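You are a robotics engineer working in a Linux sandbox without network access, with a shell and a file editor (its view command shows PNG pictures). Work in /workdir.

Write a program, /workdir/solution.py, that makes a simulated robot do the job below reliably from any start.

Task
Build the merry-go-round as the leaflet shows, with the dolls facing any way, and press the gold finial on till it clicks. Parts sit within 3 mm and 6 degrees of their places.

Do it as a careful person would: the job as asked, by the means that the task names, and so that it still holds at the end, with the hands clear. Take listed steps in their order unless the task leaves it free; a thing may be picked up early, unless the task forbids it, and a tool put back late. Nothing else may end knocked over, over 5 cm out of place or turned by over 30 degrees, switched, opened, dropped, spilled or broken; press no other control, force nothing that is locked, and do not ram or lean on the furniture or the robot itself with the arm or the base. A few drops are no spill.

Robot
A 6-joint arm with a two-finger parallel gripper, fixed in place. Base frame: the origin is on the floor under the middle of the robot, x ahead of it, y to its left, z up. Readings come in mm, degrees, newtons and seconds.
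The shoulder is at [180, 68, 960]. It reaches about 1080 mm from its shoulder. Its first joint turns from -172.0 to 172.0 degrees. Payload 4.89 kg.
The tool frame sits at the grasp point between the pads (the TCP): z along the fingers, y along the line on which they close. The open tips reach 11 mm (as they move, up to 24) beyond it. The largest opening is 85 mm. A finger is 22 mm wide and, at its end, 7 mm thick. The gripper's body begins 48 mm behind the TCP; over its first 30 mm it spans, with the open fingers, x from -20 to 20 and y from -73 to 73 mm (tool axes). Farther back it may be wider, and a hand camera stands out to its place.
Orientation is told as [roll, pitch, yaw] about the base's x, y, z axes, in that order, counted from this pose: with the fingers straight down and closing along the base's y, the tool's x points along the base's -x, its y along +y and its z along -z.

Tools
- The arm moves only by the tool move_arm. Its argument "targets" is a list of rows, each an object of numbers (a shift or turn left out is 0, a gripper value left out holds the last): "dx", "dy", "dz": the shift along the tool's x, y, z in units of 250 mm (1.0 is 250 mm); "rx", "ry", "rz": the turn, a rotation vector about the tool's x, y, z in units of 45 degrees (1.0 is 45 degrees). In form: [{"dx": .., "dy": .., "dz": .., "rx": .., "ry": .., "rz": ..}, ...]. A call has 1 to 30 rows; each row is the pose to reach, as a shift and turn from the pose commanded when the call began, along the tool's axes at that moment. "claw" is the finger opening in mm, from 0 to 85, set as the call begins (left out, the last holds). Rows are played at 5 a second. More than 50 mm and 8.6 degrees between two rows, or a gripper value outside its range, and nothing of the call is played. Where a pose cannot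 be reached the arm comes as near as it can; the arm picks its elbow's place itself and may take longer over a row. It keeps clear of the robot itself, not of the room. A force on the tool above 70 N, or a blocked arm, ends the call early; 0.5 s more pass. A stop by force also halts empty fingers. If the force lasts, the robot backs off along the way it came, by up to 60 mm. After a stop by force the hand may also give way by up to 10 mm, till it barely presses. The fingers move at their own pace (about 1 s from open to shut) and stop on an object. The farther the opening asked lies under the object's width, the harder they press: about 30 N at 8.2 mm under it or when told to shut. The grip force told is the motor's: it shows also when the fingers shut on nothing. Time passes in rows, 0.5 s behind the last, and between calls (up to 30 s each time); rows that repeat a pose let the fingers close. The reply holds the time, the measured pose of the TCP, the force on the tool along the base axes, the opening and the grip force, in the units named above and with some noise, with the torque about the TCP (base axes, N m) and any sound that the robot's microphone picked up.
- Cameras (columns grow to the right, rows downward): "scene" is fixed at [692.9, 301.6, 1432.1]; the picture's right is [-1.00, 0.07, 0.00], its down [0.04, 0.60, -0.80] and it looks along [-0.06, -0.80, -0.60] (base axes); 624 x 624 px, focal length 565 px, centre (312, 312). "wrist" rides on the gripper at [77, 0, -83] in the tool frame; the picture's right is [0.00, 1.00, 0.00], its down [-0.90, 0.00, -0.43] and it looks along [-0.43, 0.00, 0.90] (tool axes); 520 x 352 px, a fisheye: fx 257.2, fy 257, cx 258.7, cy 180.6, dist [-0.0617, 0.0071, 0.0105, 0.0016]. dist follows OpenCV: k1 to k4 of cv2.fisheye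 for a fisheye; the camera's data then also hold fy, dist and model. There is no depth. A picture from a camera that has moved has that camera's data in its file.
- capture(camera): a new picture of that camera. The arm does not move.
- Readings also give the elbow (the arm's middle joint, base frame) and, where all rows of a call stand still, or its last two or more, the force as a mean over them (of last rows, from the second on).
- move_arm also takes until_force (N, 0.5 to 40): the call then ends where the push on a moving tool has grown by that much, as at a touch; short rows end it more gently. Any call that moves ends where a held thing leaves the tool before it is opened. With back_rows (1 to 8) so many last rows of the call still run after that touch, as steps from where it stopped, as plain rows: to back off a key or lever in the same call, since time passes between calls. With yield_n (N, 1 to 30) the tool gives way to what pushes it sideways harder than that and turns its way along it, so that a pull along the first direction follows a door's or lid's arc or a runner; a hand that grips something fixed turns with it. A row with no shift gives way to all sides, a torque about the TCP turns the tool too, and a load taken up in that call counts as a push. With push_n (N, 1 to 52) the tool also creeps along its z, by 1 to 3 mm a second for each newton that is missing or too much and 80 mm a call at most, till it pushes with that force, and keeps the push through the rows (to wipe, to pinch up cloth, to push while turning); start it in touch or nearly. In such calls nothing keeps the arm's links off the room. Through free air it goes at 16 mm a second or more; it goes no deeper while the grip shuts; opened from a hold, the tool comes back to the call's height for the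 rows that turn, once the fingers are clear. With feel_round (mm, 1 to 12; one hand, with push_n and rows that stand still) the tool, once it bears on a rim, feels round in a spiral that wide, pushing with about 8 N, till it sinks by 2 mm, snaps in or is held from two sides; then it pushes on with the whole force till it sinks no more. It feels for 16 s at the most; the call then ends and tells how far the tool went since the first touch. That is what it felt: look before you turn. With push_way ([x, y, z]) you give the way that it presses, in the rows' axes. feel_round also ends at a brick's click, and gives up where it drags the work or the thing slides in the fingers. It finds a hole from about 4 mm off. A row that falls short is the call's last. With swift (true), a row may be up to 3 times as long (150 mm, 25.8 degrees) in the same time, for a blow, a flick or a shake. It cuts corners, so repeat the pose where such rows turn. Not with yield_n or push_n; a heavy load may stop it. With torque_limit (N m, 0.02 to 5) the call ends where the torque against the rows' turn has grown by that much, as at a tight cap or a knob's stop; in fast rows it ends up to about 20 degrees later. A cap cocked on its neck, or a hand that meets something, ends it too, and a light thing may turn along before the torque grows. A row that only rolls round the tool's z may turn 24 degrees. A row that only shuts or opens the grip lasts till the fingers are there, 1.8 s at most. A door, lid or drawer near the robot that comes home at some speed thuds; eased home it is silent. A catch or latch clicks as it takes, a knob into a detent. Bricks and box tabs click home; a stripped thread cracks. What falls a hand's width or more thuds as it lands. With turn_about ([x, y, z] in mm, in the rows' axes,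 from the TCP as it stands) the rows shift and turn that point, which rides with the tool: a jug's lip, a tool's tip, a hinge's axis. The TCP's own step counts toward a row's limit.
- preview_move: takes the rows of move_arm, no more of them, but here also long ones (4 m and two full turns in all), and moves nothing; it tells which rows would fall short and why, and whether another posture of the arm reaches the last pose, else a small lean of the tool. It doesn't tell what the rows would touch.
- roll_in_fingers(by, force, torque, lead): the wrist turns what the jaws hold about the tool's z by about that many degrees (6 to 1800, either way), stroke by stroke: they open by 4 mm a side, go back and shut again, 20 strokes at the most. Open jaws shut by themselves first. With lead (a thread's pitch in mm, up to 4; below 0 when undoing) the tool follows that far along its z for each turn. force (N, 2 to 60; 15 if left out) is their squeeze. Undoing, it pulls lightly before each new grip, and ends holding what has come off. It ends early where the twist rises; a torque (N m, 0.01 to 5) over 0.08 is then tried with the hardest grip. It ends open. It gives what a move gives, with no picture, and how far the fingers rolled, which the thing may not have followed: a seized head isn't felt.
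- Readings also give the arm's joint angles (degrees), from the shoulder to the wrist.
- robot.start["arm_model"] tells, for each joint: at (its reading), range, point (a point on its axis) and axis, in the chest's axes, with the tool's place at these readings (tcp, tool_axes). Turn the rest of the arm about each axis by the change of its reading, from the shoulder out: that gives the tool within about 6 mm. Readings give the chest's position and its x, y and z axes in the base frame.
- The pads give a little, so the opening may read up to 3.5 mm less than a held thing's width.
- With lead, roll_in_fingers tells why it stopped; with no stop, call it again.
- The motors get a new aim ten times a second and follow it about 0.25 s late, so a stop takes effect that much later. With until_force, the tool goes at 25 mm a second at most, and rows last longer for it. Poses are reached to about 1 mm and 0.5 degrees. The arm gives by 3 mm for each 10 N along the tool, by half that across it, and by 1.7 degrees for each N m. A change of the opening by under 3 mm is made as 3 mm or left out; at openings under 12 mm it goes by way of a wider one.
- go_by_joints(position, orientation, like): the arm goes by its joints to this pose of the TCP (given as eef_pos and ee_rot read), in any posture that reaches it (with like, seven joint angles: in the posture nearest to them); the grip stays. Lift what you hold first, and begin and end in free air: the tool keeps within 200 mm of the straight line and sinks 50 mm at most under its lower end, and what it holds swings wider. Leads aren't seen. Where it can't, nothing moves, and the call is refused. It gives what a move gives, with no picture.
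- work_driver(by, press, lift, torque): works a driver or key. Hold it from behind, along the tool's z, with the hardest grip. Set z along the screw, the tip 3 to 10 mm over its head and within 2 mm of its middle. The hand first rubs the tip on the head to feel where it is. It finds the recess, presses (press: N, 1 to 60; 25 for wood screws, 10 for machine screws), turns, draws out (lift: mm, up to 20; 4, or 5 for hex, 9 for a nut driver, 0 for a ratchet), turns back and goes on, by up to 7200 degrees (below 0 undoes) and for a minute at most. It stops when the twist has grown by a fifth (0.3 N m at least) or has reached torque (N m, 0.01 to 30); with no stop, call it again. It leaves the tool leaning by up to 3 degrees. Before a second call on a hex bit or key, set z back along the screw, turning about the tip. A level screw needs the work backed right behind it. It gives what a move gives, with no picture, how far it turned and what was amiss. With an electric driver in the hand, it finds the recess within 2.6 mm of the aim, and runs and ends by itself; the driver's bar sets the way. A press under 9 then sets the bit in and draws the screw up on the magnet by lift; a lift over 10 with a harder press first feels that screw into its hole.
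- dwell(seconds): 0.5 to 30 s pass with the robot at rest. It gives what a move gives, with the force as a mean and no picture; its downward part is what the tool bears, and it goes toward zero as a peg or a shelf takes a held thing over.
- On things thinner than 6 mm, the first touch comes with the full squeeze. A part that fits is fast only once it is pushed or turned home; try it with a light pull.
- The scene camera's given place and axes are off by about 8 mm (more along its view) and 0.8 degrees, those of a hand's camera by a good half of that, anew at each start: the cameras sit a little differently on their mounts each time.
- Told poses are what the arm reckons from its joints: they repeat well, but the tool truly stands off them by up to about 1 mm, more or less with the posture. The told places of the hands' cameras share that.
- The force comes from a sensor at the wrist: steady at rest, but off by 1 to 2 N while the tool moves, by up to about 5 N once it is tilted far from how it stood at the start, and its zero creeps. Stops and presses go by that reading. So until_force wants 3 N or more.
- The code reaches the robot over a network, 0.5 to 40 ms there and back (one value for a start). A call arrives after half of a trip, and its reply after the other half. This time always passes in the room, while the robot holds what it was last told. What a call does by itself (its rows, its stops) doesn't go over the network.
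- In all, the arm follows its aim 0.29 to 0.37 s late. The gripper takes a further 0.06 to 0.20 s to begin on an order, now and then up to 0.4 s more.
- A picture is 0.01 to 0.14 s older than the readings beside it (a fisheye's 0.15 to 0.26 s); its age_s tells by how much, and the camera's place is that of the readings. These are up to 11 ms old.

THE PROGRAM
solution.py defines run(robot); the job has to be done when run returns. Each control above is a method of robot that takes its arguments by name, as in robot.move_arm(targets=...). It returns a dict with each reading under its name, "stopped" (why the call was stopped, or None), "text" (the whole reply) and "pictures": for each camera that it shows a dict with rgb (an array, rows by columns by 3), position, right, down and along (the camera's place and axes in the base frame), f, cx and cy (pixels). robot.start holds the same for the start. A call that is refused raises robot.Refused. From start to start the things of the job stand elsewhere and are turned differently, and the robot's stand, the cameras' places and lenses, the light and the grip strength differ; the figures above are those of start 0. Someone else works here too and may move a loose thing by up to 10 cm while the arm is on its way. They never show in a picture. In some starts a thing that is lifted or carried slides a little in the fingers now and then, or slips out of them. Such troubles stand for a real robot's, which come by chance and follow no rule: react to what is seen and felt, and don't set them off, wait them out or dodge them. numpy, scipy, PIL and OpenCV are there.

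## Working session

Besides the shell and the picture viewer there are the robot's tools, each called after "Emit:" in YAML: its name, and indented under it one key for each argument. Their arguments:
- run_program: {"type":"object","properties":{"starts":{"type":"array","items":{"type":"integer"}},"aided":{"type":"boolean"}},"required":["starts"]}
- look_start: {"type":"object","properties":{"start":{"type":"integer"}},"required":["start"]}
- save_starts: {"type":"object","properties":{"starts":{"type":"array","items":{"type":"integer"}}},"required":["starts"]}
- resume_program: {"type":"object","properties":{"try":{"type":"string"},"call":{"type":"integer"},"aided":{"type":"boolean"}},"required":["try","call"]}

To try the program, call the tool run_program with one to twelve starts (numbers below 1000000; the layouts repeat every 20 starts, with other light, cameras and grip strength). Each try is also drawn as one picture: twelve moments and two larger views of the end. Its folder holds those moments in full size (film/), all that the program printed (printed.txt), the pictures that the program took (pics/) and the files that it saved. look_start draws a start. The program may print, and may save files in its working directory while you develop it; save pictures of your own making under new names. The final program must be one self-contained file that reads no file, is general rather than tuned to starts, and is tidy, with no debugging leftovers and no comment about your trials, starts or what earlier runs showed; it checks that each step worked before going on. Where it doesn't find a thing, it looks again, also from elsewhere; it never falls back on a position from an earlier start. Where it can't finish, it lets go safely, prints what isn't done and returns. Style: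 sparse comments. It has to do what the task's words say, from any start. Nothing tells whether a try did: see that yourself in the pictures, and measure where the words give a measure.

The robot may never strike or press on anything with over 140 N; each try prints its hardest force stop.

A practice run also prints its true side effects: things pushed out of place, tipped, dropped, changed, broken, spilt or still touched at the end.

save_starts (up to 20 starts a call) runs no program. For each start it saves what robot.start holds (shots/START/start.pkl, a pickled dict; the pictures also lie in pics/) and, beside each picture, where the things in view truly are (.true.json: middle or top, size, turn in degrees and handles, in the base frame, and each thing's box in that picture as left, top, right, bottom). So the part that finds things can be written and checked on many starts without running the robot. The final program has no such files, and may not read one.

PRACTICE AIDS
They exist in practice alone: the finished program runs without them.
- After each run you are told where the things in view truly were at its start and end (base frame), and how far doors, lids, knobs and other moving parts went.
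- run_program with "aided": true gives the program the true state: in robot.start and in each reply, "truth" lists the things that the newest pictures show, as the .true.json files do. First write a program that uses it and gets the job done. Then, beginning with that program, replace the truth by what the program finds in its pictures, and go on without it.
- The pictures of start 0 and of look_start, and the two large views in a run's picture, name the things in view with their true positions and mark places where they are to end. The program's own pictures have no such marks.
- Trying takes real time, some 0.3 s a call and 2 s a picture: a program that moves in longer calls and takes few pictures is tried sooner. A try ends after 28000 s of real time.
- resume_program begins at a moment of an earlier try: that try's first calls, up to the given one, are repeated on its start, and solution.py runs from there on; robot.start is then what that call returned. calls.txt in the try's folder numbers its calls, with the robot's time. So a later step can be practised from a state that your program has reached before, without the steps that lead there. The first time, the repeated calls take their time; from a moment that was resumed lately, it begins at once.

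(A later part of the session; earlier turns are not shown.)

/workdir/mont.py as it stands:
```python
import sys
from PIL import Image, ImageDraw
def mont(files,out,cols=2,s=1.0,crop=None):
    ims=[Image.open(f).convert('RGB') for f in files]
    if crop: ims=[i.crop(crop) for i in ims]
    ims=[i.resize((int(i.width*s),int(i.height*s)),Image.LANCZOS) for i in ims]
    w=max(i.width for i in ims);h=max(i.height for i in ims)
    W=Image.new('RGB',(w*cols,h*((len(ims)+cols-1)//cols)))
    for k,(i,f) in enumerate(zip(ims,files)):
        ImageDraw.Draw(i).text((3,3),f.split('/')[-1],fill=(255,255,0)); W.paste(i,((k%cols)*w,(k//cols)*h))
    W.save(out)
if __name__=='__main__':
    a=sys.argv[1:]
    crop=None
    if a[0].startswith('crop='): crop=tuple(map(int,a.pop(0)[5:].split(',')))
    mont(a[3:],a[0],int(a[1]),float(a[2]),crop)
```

Emit:
run_program:
  starts: [134,120,122,125,128,132,133,135,136,137,138,139]

```text
start 134: the program ran to its end; ended at 1004 s after 575 calls; force stops 0; side effects: none; picture: runs/026_start134/film.png
truly, at the start (base frame, mm): bearing ring middle [449.0, -831.0, 752.0], turned -135.0 degrees; round deck middle [821.0, -334.0, 764.0], turned 44.0 degrees; striped centre column middle [335.0, -841.0, 754.0], turned -48.0 degrees; red tub middle [1075.0, -295.0, 756.0], turned -93.0 degrees; yellow peg doll middle [528.0, -449.0, 776.0], turned -151.0 degrees; canopy pole middle [902.0, -194.0, 790.0], turned -135.0 degrees; blue tub middle [788.0, -182.0, 759.0], turned 48.0 degrees; green peg doll middle [574.0, -375.0, 776.0], turned 158.0 degrees; canopy pole middle [933.0, -226.0, 790.0], turned -135.0 degrees; red tub middle [921.0, -416.0, 759.0], turned -41.0 degrees; yellow peg doll middle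 [703.0, -614.0, 776.0], turned -30.0 degrees; canopy pole middle [965.0, -258.0, 790.0], turned -135.0 degrees; blue tub middle [668.0, -293.0, 759.0], turned -135.0 degrees; green peg doll middle [276.0, -623.0, 776.0], turned -17.0 degrees; canopy pole middle [997.0, -290.0, 790.0], turned -135.0 degrees; striped canopy middle [512.0, -642.0, 773.0], turned 59.0 degrees
truly, at the end (base frame, mm): round deck middle [672.0, -509.0, 790.0], turned 44.0 degrees; yellow peg doll middle [631.0, -548.0, 817.0], turned -165.0 degrees; canopy pole middle [671.0, -585.0, 820.0], turned -70.0 degrees; blue tub middle [632.0, -469.0, 795.0], turned 52.0 degrees; canopy pole middle [673.0, -433.0, 820.0], turned -160.0 degrees; red tub middle [631.0, -549.0, 795.0], turned 33.0 degrees; canopy pole middle [595.0, -508.0, 820.0], turned -81.0 degrees; green peg doll middle [632.0, -469.0, 817.0], turned -5.0 degrees; striped canopy middle [671.0, -509.0, 880.0], turned 45.0 degrees; blue collar middle [671.0, -509.0, 910.0], turned -12.0 degrees; gold finial middle [671.0, -509.0, 933.0], turned 147.0 degrees; grey project board middle [640.0, -477.0, 752.0], turned -135.0 degrees; merry-go-round plinth middle [671.0, -509.0, 837.0], turned -135.0 degrees
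pole: it has slid in the fingers
The merry-go-round is built.

start 120: the program ran to its end; ended at 1117 s after 671 calls; force stops 0; side effects: none; picture: runs/026_start120/film.png
truly, at the start (base frame, mm): bearing ring middle [490.0, -858.0, 752.0], turned 162.0 degrees; round deck middle [841.0, -354.0, 764.0], turned -135.0 degrees; striped centre column middle [273.0, -746.0, 768.0], turned -176.0 degrees; red tub middle [691.0, -210.0, 759.0], turned 145.0 degrees; yellow peg doll middle [389.0, -621.0, 776.0], turned -158.0 degrees; canopy pole middle [902.0, -195.0, 790.0], turned -135.0 degrees; blue tub middle [774.0, -188.0, 759.0], turned -135.0 degrees; green peg doll middle [471.0, -495.0, 776.0], turned -152.0 degrees; canopy pole middle [933.0, -226.0, 790.0], turned -135.0 degrees; red tub middle [742.0, -267.0, 759.0], turned 126.0 degrees; yellow peg doll middle [458.0, -567.0, 776.0], turned -150.0 degrees; canopy pole middle [965.0, -258.0, 790.0], turned -135.0 degrees; blue tub middle [527.0, -433.0, 759.0], turned -92.0 degrees; green peg doll middle [417.0, -771.0, 776.0], turned -27.0 degrees; canopy pole middle [997.0, -290.0, 790.0], turned -135.0 degrees; striped canopy middle [513.0, -682.0, 773.0], turned -135.0 degrees
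truly, at the end (base frame, mm): round deck middle [672.0, -509.0, 790.0], turned -136.0 degrees; yellow peg doll middle [712.0, -469.0, 817.0], turned -134.0 degrees; blue tub middle [633.0, -469.0, 795.0], turned -151.0 degrees; red tub middle [712.0, -470.0, 795.0], turned 76.0 degrees; green peg doll middle [633.0, -469.0, 817.0], turned -1.0 degrees; canopy pole middle [673.0, -433.0, 820.0], turned 128.0 degrees; striped canopy middle [672.0, -508.0, 880.0], turned -135.0 degrees; blue collar middle [671.0, -509.0, 910.0], turned 136.0 degrees; gold finial middle [672.0, -509.0, 933.0], turned -110.0 degrees; grey project board middle [640.0, -477.0, 752.0], turned -135.0 degrees; merry-go-round plinth middle [672.0, -509.0, 837.0], turned -135.0 degrees
red tub: the fingers did not close on it
pole: a move was stopped in row 9: the held thing left the tool; the commanded pose is now the measured one
The merry-go-round is built.

start 122: the program ran to its end; ended at 857 s after 517 calls; force stops 0; side effects: none; picture: runs/026_start122/film.png
truly, at the start (base frame, mm): bearing ring middle [272.0, -866.0, 752.0], turned -135.0 degrees; round deck middle [650.0, -415.0, 764.0], turned -24.0 degrees; striped centre column middle [219.0, -789.0, 776.0], turned -43.0 degrees; red tub middle [857.0, -276.0, 755.0], turned 86.0 degrees; yellow peg doll middle [351.0, -525.0, 776.0], turned 4.0 degrees; canopy pole middle [725.0, -230.0, 790.0], turned -135.0 degrees; blue tub middle [598.0, -223.0, 759.0], turned -135.0 degrees; green peg doll middle [413.0, -461.0, 776.0], turned 32.0 degrees; canopy pole middle [757.0, -262.0, 790.0], turned -135.0 degrees; red tub middle [569.0, -279.0, 759.0], turned 129.0 degrees; yellow peg doll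 middle [204.0, -675.0, 776.0], turned 85.0 degrees; canopy pole middle [788.0, -293.0, 790.0], turned -135.0 degrees; blue tub middle [461.0, -372.0, 759.0], turned -22.0 degrees; green peg doll middle [81.0, -664.0, 776.0], turned 78.0 degrees; canopy pole middle [820.0, -325.0, 790.0], turned -135.0 degrees; striped canopy middle [336.0, -718.0, 773.0], turned -135.0 degrees
truly, at the end (base frame, mm): round deck middle [495.0, -544.0, 790.0], turned -44.0 degrees; yellow peg doll middle [456.0, -585.0, 817.0], turned 6.0 degrees; blue tub middle [455.0, -505.0, 795.0], turned -139.0 degrees; canopy pole middle [497.0, -620.0, 820.0], turned 11.0 degrees; red tub middle [456.0, -584.0, 795.0], turned 104.0 degrees; canopy pole middle [494.0, -468.0, 820.0], turned 171.0 degrees; green peg doll middle [455.0, -505.0, 817.0], turned 62.0 degrees; canopy pole middle [419.0, -546.0, 820.0], turned -59.0 degrees; striped canopy middle [495.0, -545.0, 880.0], turned -134.0 degrees; blue collar middle [495.0, -544.0, 910.0], turned -121.0 degrees; gold finial middle [495.0, -544.0, 933.0], turned -140.0 degrees; grey project board middle [463.0, -513.0, 752.0], turned -135.0 degrees; merry-go-round plinth middle [495.0, -544.0, 837.0], turned -135.0 degrees
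The merry-go-round is built.

start 125: the program ran to its end; ended at 1003 s after 597 calls; force stops 0; side effects: none; picture: runs/026_start125/film.png
truly, at the start (base frame, mm): bearing ring middle [378.0, -902.0, 752.0], turned -135.0 degrees; round deck middle [771.0, -424.0, 764.0], turned -135.0 degrees; striped centre column middle [208.0, -685.0, 776.0], turned 54.0 degrees; red tub middle [615.0, -263.0, 759.0], turned -101.0 degrees; yellow peg doll middle [633.0, -687.0, 776.0], turned -1.0 degrees; canopy pole middle [831.0, -265.0, 790.0], turned -135.0 degrees; blue tub middle [720.0, -239.0, 759.0], turned 125.0 degrees; green peg doll middle [535.0, -687.0, 776.0], turned 6.0 degrees; canopy pole middle [863.0, -297.0, 790.0], turned -135.0 degrees; red tub middle [662.0, -335.0, 759.0], turned 106.0 degrees; yellow peg doll middle [360.0, -669.0, 776.0], turned -81.0 degrees; canopy pole middle [894.0, -329.0, 790.0], turned -135.0 degrees; blue tub middle [549.0, -415.0, 759.0], turned 28.0 degrees; green peg doll middle [282.0, -712.0, 776.0], turned -11.0 degrees; canopy pole middle [926.0, -361.0, 790.0], turned -135.0 degrees; striped canopy middle [440.0, -772.0, 773.0], turned 133.0 degrees
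truly, at the end (base frame, mm): round deck middle [601.0, -580.0, 790.0], turned 135.0 degrees; red tub middle [562.0, -619.0, 795.0], turned -119.0 degrees; blue tub middle [562.0, -540.0, 795.0], turned 99.0 degrees; canopy pole middle [602.0, -504.0, 820.0], turned -160.0 degrees; canopy pole middle [525.0, -579.0, 820.0], turned -81.0 degrees; striped canopy middle [601.0, -580.0, 880.0], turned 105.0 degrees; blue collar middle [601.0, -580.0, 910.0], turned -142.0 degrees; gold finial middle [601.0, -580.0, 933.0], turned -121.0 degrees; grey project board middle [569.0, -548.0, 752.0], turned -135.0 degrees
ring: it has slid in the fingers
pole: a move was stopped in row 11: the held thing left the tool; the commanded pose is now the measured one
The merry-go-round is built.

start 128: the program ran to its end; ended at 842 s after 491 calls; force stops 0; side effects: none; picture: runs/026_start128/film.png
truly, at the start (base frame, mm): bearing ring middle [424.0, -813.0, 752.0], turned 74.0 degrees; round deck middle [860.0, -390.0, 764.0], turned 46.0 degrees; striped centre column middle [274.0, -655.0, 776.0], turned -142.0 degrees; red tub middle [585.0, -212.0, 757.0], turned -89.0 degrees; yellow peg doll middle [472.0, -427.0, 776.0], turned -2.0 degrees; canopy pole middle [831.0, -194.0, 790.0], turned -135.0 degrees; blue tub middle [742.0, -204.0, 759.0], turned 131.0 degrees; green peg doll middle [330.0, -585.0, 776.0], turned 7.0 degrees; canopy pole middle [863.0, -226.0, 790.0], turned -135.0 degrees; red tub middle [687.0, -252.0, 759.0], turned 111.0 degrees; yellow peg doll middle [431.0, -508.0, 776.0], turned 9.0 degrees; canopy pole middle [894.0, -258.0, 790.0], turned -135.0 degrees; blue tub middle [533.0, -380.0, 759.0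], turned 129.0 degrees; green peg doll middle [160.0, -669.0, 776.0], turned 43.0 degrees; canopy pole middle [926.0, -290.0, 790.0], turned -135.0 degrees; striped canopy middle [479.0, -655.0, 773.0], turned 37.0 degrees
truly, at the end (base frame, mm): round deck middle [601.0, -509.0, 790.0], turned 45.0 degrees; red tub middle [562.0, -550.0, 795.0], turned -112.0 degrees; yellow peg doll middle [562.0, -550.0, 817.0], turned -28.0 degrees; blue tub middle [561.0, -470.0, 795.0], turned 96.0 degrees; canopy pole middle [602.0, -586.0, 820.0], turned 10.0 degrees; canopy pole middle [601.0, -433.0, 820.0], turned 171.0 degrees; green peg doll middle [561.0, -470.0, 817.0], turned 101.0 degrees; canopy pole middle [525.0, -510.0, 820.0], turned -59.0 degrees; striped canopy middle [602.0, -510.0, 880.0], turned 45.0 degrees; blue collar middle [601.0, -510.0, 910.0], turned -106.0 degrees; gold finial middle [601.0, -509.0, 933.0], turned -111.0 degrees; grey project board middle [569.0, -477.0, 752.0], turned -135.0 degrees; merry-go-round plinth middle [601.0, -509.0, 837.0], turned -135.0 degrees
red tub: it has slid in the fingers
The merry-go-round is built.

start 132: the program ran to its end; ended at 810 s after 468 calls; force stops 0; side effects: none; picture: runs/026_start132/film.png
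truly, at the start (base frame, mm): bearing ring middle [135.0, -630.0, 752.0], turned -48.0 degrees; round deck middle [670.0, -282.0, 764.0], turned 122.0 degrees; striped centre column middle [29.0, -669.0, 754.0], turned -45.0 degrees; red tub middle [668.0, -27.0, 757.0], turned -79.0 degrees; yellow peg doll middle [453.0, -349.0, 776.0], turned -36.0 degrees; canopy pole middle [725.0, -159.0, 790.0], turned -135.0 degrees; blue tub middle [598.0, -152.0, 759.0], turned -135.0 degrees; green peg doll middle [328.0, -438.0, 776.0], turned -120.0 degrees; canopy pole middle [757.0, -191.0, 790.0], turned -135.0 degrees; red tub middle [547.0, -185.0, 759.0], turned -63.0 degrees; yellow peg doll middle [188.0, -554.0, 776.0], turned -135.0 degrees; canopy pole middle [788.0, -223.0, 790.0], turned -135.0 degrees; blue tub middle [491.0, -258.0, 759.0], turned -135.0 degrees; green peg doll middle [198.0, -642.0, 776.0], turned -66.0 degrees; canopy pole middle [820.0, -255.0, 790.0], turned -135.0 degrees; striped canopy middle [356.0, -617.0, 773.0], turned -49.0 degrees
truly, at the end (base frame, mm): round deck middle [495.0, -474.0, 790.0], turned 135.0 degrees; red tub middle [535.0, -434.0, 795.0], turned 59.0 degrees; canopy pole middle [419.0, -473.0, 820.0], turned -43.0 degrees; blue tub middle [455.0, -434.0, 795.0], turned -131.0 degrees; canopy pole middle [571.0, -474.0, 820.0], turned 110.0 degrees; yellow peg doll middle [535.0, -434.0, 817.0], turned -26.0 degrees; green peg doll middle [455.0, -434.0, 817.0], turned -47.0 degrees; canopy pole middle [495.0, -398.0, 820.0], turned 60.0 degrees; striped canopy middle [495.0, -474.0, 880.0], turned -16.0 degrees; blue collar middle [495.0, -474.0, 910.0], turned 141.0 degrees; gold finial middle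 [495.0, -474.0, 933.0], turned -101.0 degrees; grey project board middle [463.0, -442.0, 752.0], turned -135.0 degrees; merry-go-round plinth middle [495.0, -474.0, 837.0], turned -135.0 degrees
pole: a move was stopped in row 6: the held thing left the tool; the commanded pose is now the measured one
The merry-go-round is built.

start 133: the program ran to its end; ended at 833 s after 485 calls; force stops 0; side effects: none; picture: runs/026_start133/film.png
truly, at the start (base frame, mm): bearing ring middle [344.0, -871.0, 752.0], turned 136.0 degrees; round deck middle [687.0, -375.0, 764.0], turned 48.0 degrees; striped centre column middle [220.0, -794.0, 776.0], turned -17.0 degrees; red tub middle [746.0, -105.0, 757.0], turned 154.0 degrees; yellow peg doll middle [380.0, -449.0, 776.0], turned 19.0 degrees; canopy pole middle [760.0, -195.0, 790.0], turned -135.0 degrees; blue tub middle [655.0, -202.0, 759.0], turned 20.0 degrees; green peg doll middle [596.0, -593.0, 776.0], turned 17.0 degrees; canopy pole middle [792.0, -226.0, 790.0], turned -135.0 degrees; red tub middle [613.0, -255.0, 759.0], turned -112.0 degrees; yellow peg doll middle [310.0, -552.0, 776.0], turned 87.0 degrees; canopy pole middle [824.0, -258.0, 790.0], turned -135.0 degrees; blue tub middle [525.0, -344.0, 759.0], turned -13.0 degrees; green peg doll middle [141.0, -720.0, 776.0], turned 141.0 degrees; canopy pole middle [856.0, -290.0, 790.0], turned -135.0 degrees; striped canopy middle [371.0, -682.0, 773.0], turned -135.0 degrees
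truly, at the end (base frame, mm): round deck middle [530.0, -509.0, 790.0], turned 45.0 degrees; yellow peg doll middle [492.0, -547.0, 817.0], turned 5.0 degrees; blue tub middle [490.0, -469.0, 795.0], turned 16.0 degrees; green peg doll middle [490.0, -468.0, 817.0], turned -115.0 degrees; canopy pole middle [531.0, -585.0, 820.0], turned 11.0 degrees; red tub middle [492.0, -548.0, 795.0], turned -137.0 degrees; canopy pole middle [530.0, -432.0, 820.0], turned 169.0 degrees; canopy pole middle [454.0, -509.0, 820.0], turned -58.0 degrees; striped canopy middle [531.0, -509.0, 880.0], turned -135.0 degrees; blue collar middle [530.0, -508.0, 910.0], turned -89.0 degrees; gold finial middle [530.0, -509.0, 933.0], turned -100.0 degrees; grey project board middle [498.0, -477.0, 752.0], turned -135.0 degrees; merry-go-round plinth middle [530.0, -509.0, 837.0], turned -135.0 degrees
The merry-go-round is built.

start 135: the program ran to its end; ended at 5779 s after 3098 calls; force stops 0; side effects: none; picture: runs/026_start135/film.png
truly, at the start (base frame, mm): bearing ring middle [115.0, -569.0, 752.0], turned 63.0 degrees; round deck middle [677.0, -312.0, 764.0], turned 49.0 degrees; striped centre column middle [342.0, -773.0, 776.0], turned -143.0 degrees; red tub middle [699.0, -18.0, 759.0], turned -46.0 degrees; yellow peg doll middle [325.0, -456.0, 776.0], turned 41.0 degrees; canopy pole middle [760.0, -124.0, 790.0], turned -135.0 degrees; blue tub middle [660.0, -137.0, 759.0], turned -115.0 degrees; green peg doll middle [514.0, -575.0, 776.0], turned -26.0 degrees; canopy pole middle [792.0, -156.0, 790.0], turned -135.0 degrees; red tub middle [580.0, -170.0, 759.0], turned -135.0 degrees; yellow peg doll middle [279.0, -473.0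, 776.0], turned -72.0 degrees; canopy pole middle [824.0, -187.0, 790.0], turned -135.0 degrees; blue tub middle [506.0, -268.0, 759.0], turned 170.0 degrees; green peg doll middle [224.0, -723.0, 776.0], turned 132.0 degrees; canopy pole middle [856.0, -219.0, 790.0], turned -135.0 degrees; striped canopy middle [371.0, -612.0, 773.0], turned -135.0 degrees
truly, at the end (base frame, mm): round deck middle [530.0, -439.0, 790.0], turned 43.0 degrees; striped centre column middle [530.0, -439.0, 834.0], turned -77.0 degrees; red tub middle [571.0, -401.0, 795.0], turned -75.0 degrees; yellow peg doll middle [572.0, -401.0, 817.0], turned 166.0 degrees; canopy pole middle [528.0, -515.0, 820.0], turned -1.0 degrees; blue tub middle [491.0, -398.0, 795.0], turned 128.0 degrees; green peg doll middle [569.0, -479.0, 817.0], turned -97.0 degrees; canopy pole middle [513.0, -266.0, 790.0], turned -127.0 degrees; red tub middle [490.0, -476.0, 795.0], turned -132.0 degrees; yellow peg doll middle [489.0, -476.0, 817.0], turned -18.0 degrees; canopy pole middle [454.0, -437.0, 820.0], turned 79.0 degrees; blue tub middle [568.0, -479.0, 795.0], turned -92.0 degrees; green peg doll middle [492.0, -398.0, 817.0], turned 147.0 degrees; canopy pole middle [856.0, -219.0, 790.0], turned -135.0 degrees; striped canopy middle [371.0, -612.0, 773.0], turned -135.0 degrees; blue collar middle [250.0, -679.0, 753.0], turned 158.0 degrees
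column: the hand met something on its way down
column: the hand met something on its way down
pole: the hand met something on its way down
pole: it has slid in the fingers
The pole was felt to go home and is seen nowhere else.
pole: it has slid in the fingers
pole: the fingers did not close on it
pole: it met nothing where its seat should be
The pole was felt to go home and is seen nowhere else.
pole: it does not go home
pole: it does not go home
pole: it met nothing where its seat should be
pole: it does not go home
Stopped: the pole could not be fitted.
Not done: pole, canopy, collar, finial.

start 136: the program ran to its end; ended at 853 s after 500 calls; force stops 0; side effects: none; picture: runs/026_start136/film.png
truly, at the start (base frame, mm): bearing ring middle [210.0, -725.0, 752.0], turned -137.0 degrees; round deck middle [667.0, -217.0, 764.0], turned 58.0 degrees; striped centre column middle [136.0, -700.0, 754.0], turned 136.0 degrees; red tub middle [798.0, -85.0, 757.0], turned -33.0 degrees; yellow peg doll middle [431.0, -267.0, 776.0], turned -138.0 degrees; canopy pole middle [725.0, -88.0, 790.0], turned -135.0 degrees; blue tub middle [598.0, -81.0, 759.0], turned -135.0 degrees; green peg doll middle [323.0, -383.0, 776.0], turned -86.0 degrees; canopy pole middle [757.0, -120.0, 790.0], turned -135.0 degrees; red tub middle [544.0, -134.0, 759.0], turned -135.0 degrees; yellow peg doll middle [188.0, -484.0, 776.0], turned -135.0 degrees; canopy pole middle [788.0, -152.0, 790.0], turned -135.0 degrees; blue tub middle [491.0, -187.0, 759.0], turned -135.0 degrees; green peg doll middle [83.0, -556.0, 776.0], turned -130.0 degrees; canopy pole middle [820.0, -184.0, 790.0], turned -135.0 degrees; striped canopy middle [381.0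, -551.0, 773.0], turned -139.0 degrees
truly, at the end (base frame, mm): round deck middle [495.0, -403.0, 790.0], turned 45.0 degrees; yellow peg doll middle [456.0, -443.0, 817.0], turned -147.0 degrees; blue tub middle [455.0, -363.0, 795.0], turned -61.0 degrees; canopy pole middle [495.0, -479.0, 820.0], turned -178.0 degrees; red tub middle [456.0, -443.0, 795.0], turned -171.0 degrees; canopy pole middle [495.0, -327.0, 820.0], turned 170.0 degrees; green peg doll middle [455.0, -363.0, 817.0], turned -64.0 degrees; canopy pole middle [419.0, -403.0, 820.0], turned -57.0 degrees; striped canopy middle [495.0, -403.0, 880.0], turned -135.0 degrees; blue collar middle [495.0, -403.0, 910.0], turned -139.0 degrees; gold finial middle [495.0, -403.0, 933.0], turned -110.0 degrees; grey project board middle [463.0, -371.0, 752.0], turned -135.0 degrees; merry-go-round plinth middle [495.0, -403.0, 837.0], turned -135.0 degrees
collar: it has slid in the fingers
The merry-go-round is built.

start 137: the program crashed; ended at 116 s after 47 calls; force stops 0; side effects: none; picture: runs/026_start137/film.png
truly, at the start (base frame, mm): bearing ring middle [347.0, -817.0, 752.0], turned 158.0 degrees; round deck middle [792.0, -406.0, 764.0], turned -79.0 degrees; striped centre column middle [199.0, -714.0, 776.0], turned 155.0 degrees; red tub middle [925.0, -212.0, 757.0], turned 24.0 degrees; yellow peg doll middle [435.0, -555.0, 776.0], turned 136.0 degrees; canopy pole middle [866.0, -230.0, 790.0], turned -135.0 degrees; blue tub middle [748.0, -198.0, 759.0], turned 149.0 degrees; green peg doll middle [374.0, -633.0, 776.0], turned -20.0 degrees; canopy pole middle [898.0, -262.0, 790.0], turned -135.0 degrees; red tub middle [686.0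, -276.0, 759.0], turned -135.0 degrees; yellow peg doll middle [447.0, -506.0, 776.0], turned -139.0 degrees; canopy pole middle [930.0, -293.0, 790.0], turned -135.0 degrees; blue tub middle [528.0, -482.0, 759.0], turned -74.0 degrees; green peg doll middle [314.0, -687.0, 776.0], turned -161.0 degrees; canopy pole middle [962.0, -325.0, 790.0], turned -135.0 degrees; striped canopy middle [491.0, -712.0, 773.0], turned -141.0 degrees
truly, at the end (base frame, mm): bearing ring middle [636.0, -544.0, 770.0], turned -168.0 degrees; round deck middle [792.0, -406.0, 764.0], turned -79.0 degrees; striped centre column middle [199.0, -714.0, 776.0], turned 156.0 degrees; red tub middle [925.0, -212.0, 757.0], turned 24.0 degrees; yellow peg doll middle [435.0, -555.0, 776.0], turned 136.0 degrees; canopy pole middle [866.0, -230.0, 790.0], turned -135.0 degrees; blue tub middle [748.0, -198.0, 759.0], turned 150.0 degrees; green peg doll middle [374.0, -633.0, 776.0], turned -20.0 degrees; canopy pole middle [898.0, -262.0, 790.0], turned -135.0 degrees; red tub middle [686.0, -276.0, 759.0], turned -135.0 degrees; yellow peg doll middle [447.0, -506.0, 776.0], turned -139.0 degrees; canopy pole middle [930.0, -293.0, 790.0], turned -135.0 degrees; blue tub middle [528.0, -482.0, 759.0], turned -74.0 degrees; green peg doll middle [314.0, -687.0, 776.0], turned -161.0 degrees; canopy pole middle [962.0, -325.0, 790.0], turned -135.0 degrees; striped canopy middle [491.0, -712.0, 773.0], turned -141.0 degrees
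Traceback (most recent call last):
  File "solution.py", line 2063, in run
    job.build()
    ~~~~~~~~~^^
  File "solution.py", line 2042, in build
    (self.press_from_above if seat in self.done else self.fill)(seat)
    ~~~~~~~~~~~~~~~~~~~~~~~~~~~~~~~~~~~~~~~~~~~~~~~~~~~~~~~~~~~^^^^^^
  File "solution.py", line 1943, in fill
    self.take(seat)
    ~~~~~~~~~^^^^^^
  File "solution.py", line 1818, in take
    part, plan, grip, serves = self.choose(seat)
                               ~~~~~~~~~~~^^^^^^
  File "solution.py", line 1793, in choose
    self.search(seat.kind, next((part.middle for part in self.loose if part.kind == seat.kind), None))
    ~~~~~~~~~~~^^^^^^^^^^^^^^^^^^^^^^^^^^^^^^^^^^^^^^^^^^^^^^^^^^^^^^^^^^^^^^^^^^^^^^^^^^^^^^^^^^^^^^^
  File "solution.py", line 1482, in search
    self.take_stock(views, centre, 220)
    ~~~~~~~~~~~~~~~^^^^^^^^^^^^^^^^^^^^
  File "solution.py", line 1470, in take_stock
    for part in find_parts(self.missing(), views, self.board, sure, self.fixtures, centre, reach):
                ~~~~~~~~~~^^^^^^^^^^^^^^^^^^^^^^^^^^^^^^^^^^^^^^^^^^^^^^^^^^^^^^^^^^^^^^^^^^^^^^^
  File "solution.py", line 901, in find_parts
    fine = [fit_loose(guess, near, ground, others) for guess in rough]
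            ~~~~~~~~~^^^^^^^^^^^^^^^^^^^^^^^^^^^^^
  File "solution.py", line 830, in fit_loose
    part = read_turn(part, views)
  File "solution.py", line 620, in read_turn
    outward, toward = np.array([heading(a) for a in angles]), unit(views[0].p - part.at(height)) @ part.R
                                                                   ~~~~~^^^
IndexError: list index out of range

start 138: the program ran to its end; ended at 967 s after 576 calls; force stops 0; side effects: none; picture: runs/026_start138/film.png
truly, at the start (base frame, mm): bearing ring middle [272.0, -866.0, 752.0], turned -135.0 degrees; round deck middle [665.0, -389.0, 764.0], turned -135.0 degrees; striped centre column middle [117.0, -634.0, 776.0], turned -74.0 degrees; red tub middle [828.0, -262.0, 758.0], turned 91.0 degrees; yellow peg doll middle [315.0, -547.0, 776.0], turned -100.0 degrees; canopy pole middle [725.0, -230.0, 790.0], turned -135.0 degrees; blue tub middle [620.0, -216.0, 759.0], turned 54.0 degrees; green peg doll middle [428.0, -418.0, 776.0], turned -95.0 degrees; canopy pole middle [757.0, -262.0, 790.0], turned -135.0 degrees; red tub middle [573.0, -287.0, 759.0], turned -163.0 degrees; yellow peg doll middle [337.0, -504.0, 776.0], turned -152.0 degrees; canopy pole middle [788.0, -293.0, 790.0], turned -135.0 degrees; blue tub middle [470.0, -352.0, 759.0], turned 30.0 degrees; green peg doll middle [208.0, -840.0, 776.0], turned 141.0 degrees; canopy pole middle [820.0, -325.0, 790.0], turned -135.0 degrees; striped canopy middle [336.0, -718.0, 773.0], turned -135.0 degrees
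truly, at the end (base frame, mm): round deck middle [495.0, -545.0, 790.0], turned 135.0 degrees; red tub middle [535.0, -505.0, 795.0], turned 130.0 degrees; yellow peg doll middle [535.0, -505.0, 817.0], turned 36.0 degrees; canopy pole middle [571.0, -545.0, 820.0], turned 80.0 degrees; blue tub middle [455.0, -505.0, 795.0], turned -60.0 degrees; canopy pole middle [419.0, -545.0, 820.0], turned 70.0 degrees; green peg doll middle [455.0, -506.0, 817.0], turned 166.0 degrees; canopy pole middle [495.0, -469.0, 820.0], turned 170.0 degrees; striped canopy middle [495.0, -545.0, 880.0], turned -135.0 degrees; blue collar middle [495.0, -545.0, 910.0], turned -121.0 degrees; gold finial middle [495.0, -544.0, 933.0], turned -140.0 degrees; grey project board middle [463.0, -513.0, 752.0], turned -135.0 degrees; merry-go-round plinth middle [495.0, -544.0, 837.0], turned -135.0 degrees
red tub: a move was stopped in row 6: the held thing left the tool; the commanded pose is now the measured one
blue tub: a move was stopped in row 9: the held thing left the tool; the commanded pose is now the measured one
pole: a move was stopped in row 7: the held thing left the tool; the commanded pose is now the measured one
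pole: it has slid in the fingers
The merry-go-round is built.

start 139: the program ran to its end; ended at 840 s after 516 calls; force stops 0; side effects: none; picture: runs/026_start139/film.png
truly, at the start (base frame, mm): bearing ring middle [339.0, -774.0, 752.0], turned 3.0 degrees; round deck middle [700.0, -283.0, 764.0], turned -135.0 degrees; striped centre column middle [194.0, -561.0, 776.0], turned 79.0 degrees; red tub middle [675.0, -25.0, 759.0], turned -162.0 degrees; yellow peg doll middle [368.0, -368.0, 776.0], turned -52.0 degrees; canopy pole middle [760.0, -124.0, 790.0], turned -135.0 degrees; blue tub middle [633.0, -117.0, 759.0], turned -135.0 degrees; green peg doll middle [362.0, -420.0, 776.0], turned 10.0 degrees; canopy pole middle [792.0, -156.0, 790.0], turned -135.0 degrees; red tub middle [566.0, -199.0, 759.0], turned -105.0 degrees; yellow peg doll middle [310.0, -471.0, 776.0], turned -160.0 degrees; canopy pole middle [824.0, -187.0, 790.0], turned -135.0 degrees; blue tub middle [422.0, -344.0, 759.0], turned -1.0 degrees; green peg doll middle [103.0, -572.0, 776.0], turned -162.0 degrees; canopy pole middle [856.0, -219.0, 790.0], turned -135.0 degrees; striped canopy middle [371.0, -612.0, 773.0], turned -135.0 degrees
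truly, at the end (base frame, mm): round deck middle [531.0, -439.0, 790.0], turned -134.0 degrees; yellow peg doll middle [492.0, -479.0, 817.0], turned -49.0 degrees; blue tub middle [491.0, -400.0, 795.0], turned -169.0 degrees; canopy pole middle [532.0, -515.0, 820.0], turned -176.0 degrees; red tub middle [492.0, -478.0, 795.0], turned -129.0 degrees; canopy pole middle [529.0, -362.0, 820.0], turned 171.0 degrees; green peg doll middle [491.0, -400.0, 817.0], turned -98.0 degrees; canopy pole middle [455.0, -440.0, 820.0], turned -58.0 degrees; striped canopy middle [531.0, -439.0, 880.0], turned -134.0 degrees; blue collar middle [531.0, -439.0, 910.0], turned 30.0 degrees; gold finial middle [530.0, -439.0, 933.0], turned 89.0 degrees; grey project board middle [499.0, -407.0, 752.0], turned -135.0 degrees; merry-go-round plinth middle [530.0, -439.0, 837.0], turned -135.0 degrees
ring: it has slid in the fingers
The merry-go-round is built.
```

```bash
cd /workdir && sed -n '/^def fit_loose/,/^class Chain/p' solution.py | head -100; ls runs/026_start135/pics/*_wrist.png | wc -l;  ./py mont.py /tmp/m1.png 6 0.5 $(ls runs/026_start135/pics/*_wrist.png | sort -t/ -k4 -n | sed -n '14,37p')
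```

```text
def fit_loose(part, views, ground, others, reaches=(8, 6, 4, 3, 2)):
    inverted = part.stance != "lying" and part.axis[2] < 0
    if inverted:
        part = upside_down(part)
    if part.shape.radius > 30:
        part = refine(part, views, ground.prior, (20, 14, 8), others)
    if part.shape.marks and part.stance != "lying":
        part = read_turn(part, views)
    part = refine(part, views, ground.prior, reaches, others)
    tilt = 90 - abs(90 - angle_between(part.axis, UP))
    stance = "upright" if tilt < 5 else "leaning" if tilt < 55 and part.stance == "leaning" else "lying"
    if stance != part.stance:
        part = refine(replace(part, stance=stance), views, ground.prior, reaches[-3:], others)
    if part.kind.endswith("tub") and hollowness(upside_down(part), views) + 0.01 * inverted > hollowness(part, views):
        part = upside_down(part)
        part = refine(part, views, around(part, (1, 1, 0.5), (0.5, 0.5, 1)), reaches[-1:], others)
    return part


def showing(views, point, count=4):
    seen = [view for view in views if view.shows(view.project(point[None]))[0]]
    return sorted(seen, key=lambda view: np.linalg.norm(view.p - point))[:count]


def in_sight(view, part, others):
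    """Whether a view shows most of a part, near enough to judge by."""
    points = part.world(np.vstack(part.shape.skins))[::3]
    shown = view.shows(view.project(points))
    for other in others:
        if np.linalg.norm(other.middle - view.p) < np.linalg.norm(part.middle - view.p) and other.at(other.shape.height)[2] > part.middle[2]:
            flat, hulls = outlines(other, view.p)
            for hull, _ in hulls:
                shown &= ~inside(hull, flat(points))
    return shown.mean() > 0.8 and np.linalg.norm(part.middle - view.p) < 420


def overlap(a, b):
    """Whether two parts claim the same room."""
    if min(a.shape.radius, b.shape.radius) < 30 < max(a.shape.radius, b.shape.radius):
        big, small = (a, b) if a.shape.radius > 30 else (b, a)
        return big.kind == "canopy" and apart(big.p, small.middle) < big.shape.radius + 3
    lines = [np.array([part.at(h) for h in np.linspace(0.15, 0.85, 7) * part.shape.height]) for part in (a, b)]
    return np.linalg.norm(lines[0][:, None] - lines[1], axis=-1).min() < 0.75 * (a.shape.radius + b.shape.radius)


def find_parts(wanted, views, board, known, blocked, centre=None, reach=160.0):
    """Finds up to wanted[kind] parts beside the known ones, on the whole table or round a centre."""
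    half = BOARD_HALF + 130 if centre is None else np.array([reach, reach])
    u, v = np.meshgrid(np.arange(-half[0], half[0], 3.0), np.arange(-half[1], half[1], 3.0))
    cells = np.stack([u, v, 0 * u], -1) @ board.axes.T + (board.centre if centre is None else centre)
    green = votes(views, "table", cells * [1, 1, 0] + (board.z - BOARD_THICK) * UP)[0]
    on_table = ndi.gaussian_filter(np.maximum(green, board.inset(cells) > 0), 8) > 0.35
    found = []

    def supported(part):
        ends = np.array([part.p, part.at(part.shape.height)])
        nearest = np.linalg.norm(cells.reshape(-1, 1, 3)[..., :2] - ends[:, :2], axis=-1).argmin(0)
        return on_table.ravel()[nearest].all() and (np.linalg.norm(blocked[:, :2] - part.middle[:2], axis=1) > blocked[:, 2]).all()

    for group in LOOKALIKES:
        others = list(known) + found
        ground = Ground(board, others if group[0] != "plinth" else ())
        free = on_table.copy()
        for x, y, radius, _ in np.vstack([blocked] + [posts_of(part) for part in others if part.kind not in ("plinth", "deck")]):
            free &= (cells[..., 0] - x) ** 2 + (cells[..., 1] - y) ** 2 > radius ** 2
        fits = []
        for kind in (kind for kind in group if wanted[kind] > 0):
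            stances = (False,) if SHAPES[kind].radius > 1.2 * SHAPES[kind].height else (False, True)
            spots = [spot for lying in stances for spot in spots_of(kind, lying, views, ground, cells, free)]
            tries = 0
            for _, spot, lying in sorted(spots, key=lambda entry: -entry[0]):
                sure = [fit for fit in fits if fit.score > CERTAIN]
                if tries > 9 + wanted[kind] or sum(fit.kind == kind for fit in sure) >= wanted[kind]:
                    break
                if not any(apart(fit.middle, spot) < max(fit.shape.radius + 5, 14) for fit in sure):
                    near, tries = showing(views, spot + 10 * UP), tries + 1
                    rough = [refine(guess, near[:2], ground.prior, (9, 5), others) for guess in guesses_at(kind, spot, lying, ground)]
                    rough = sorted(rough, key=lambda fit: -fit.score)[:2]
                    fine = [fit_loose(guess, near, ground, others) for guess in rough]
                    fits += sorted(fine, key=lambda fit: -fit.score)[:1]
        for fit in sorted(fits, key=lambda fit: -fit.score):
            missing = wanted[fit.kind] > sum(part.kind == fit.kind for part in found)
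            if missing and fit.score > CONVINCING and supported(fit) and not any(overlap(fit, part) for part in list(known) + found):
                found.append(fit)
    return found


# ---------------------------------------------------------------- the arm

WRIST_BACK, LINK_RADIUS = 242.0, 54.0
CLEAR_OF_ITSELF = np.array([[-112, -180, 0, -180, 12, -180], [180, 180, 180, 245, 151, 180]])[..., None]


def yaw_of(R):
    return np.degrees(np.arctan2(-R[..., 0, 1], R[..., 1, 1]))


class Chain:
736
```

View /tmp/m1.png

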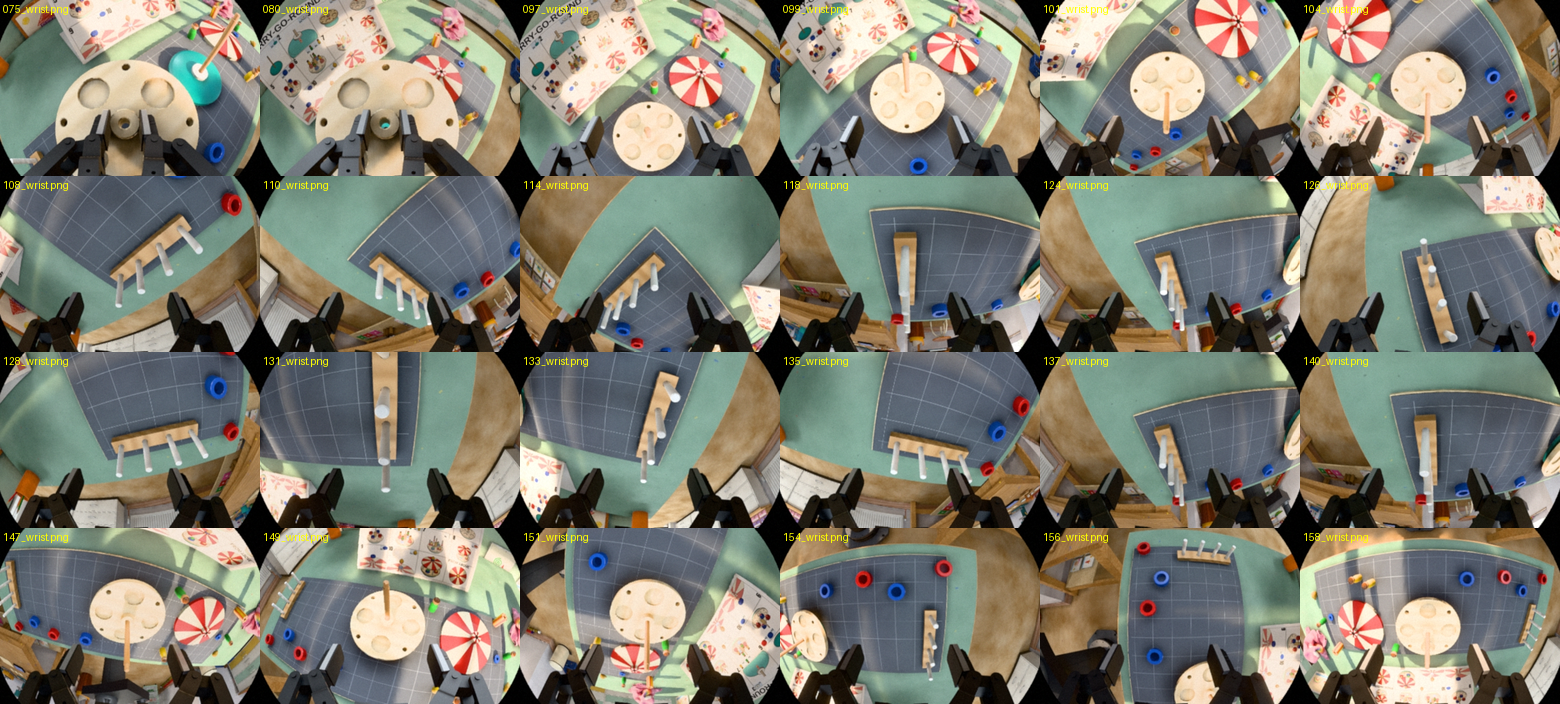

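```bash
cd /workdir && ls runs/026_start135/pics/*_wrist.png | sort -t/ -k4 -n > /tmp/fl.txt; ./py mont.py /tmp/m1.png 8 0.38 $(sed -n '84,147p' /tmp/fl.txt)
```

```text
(no output)
```

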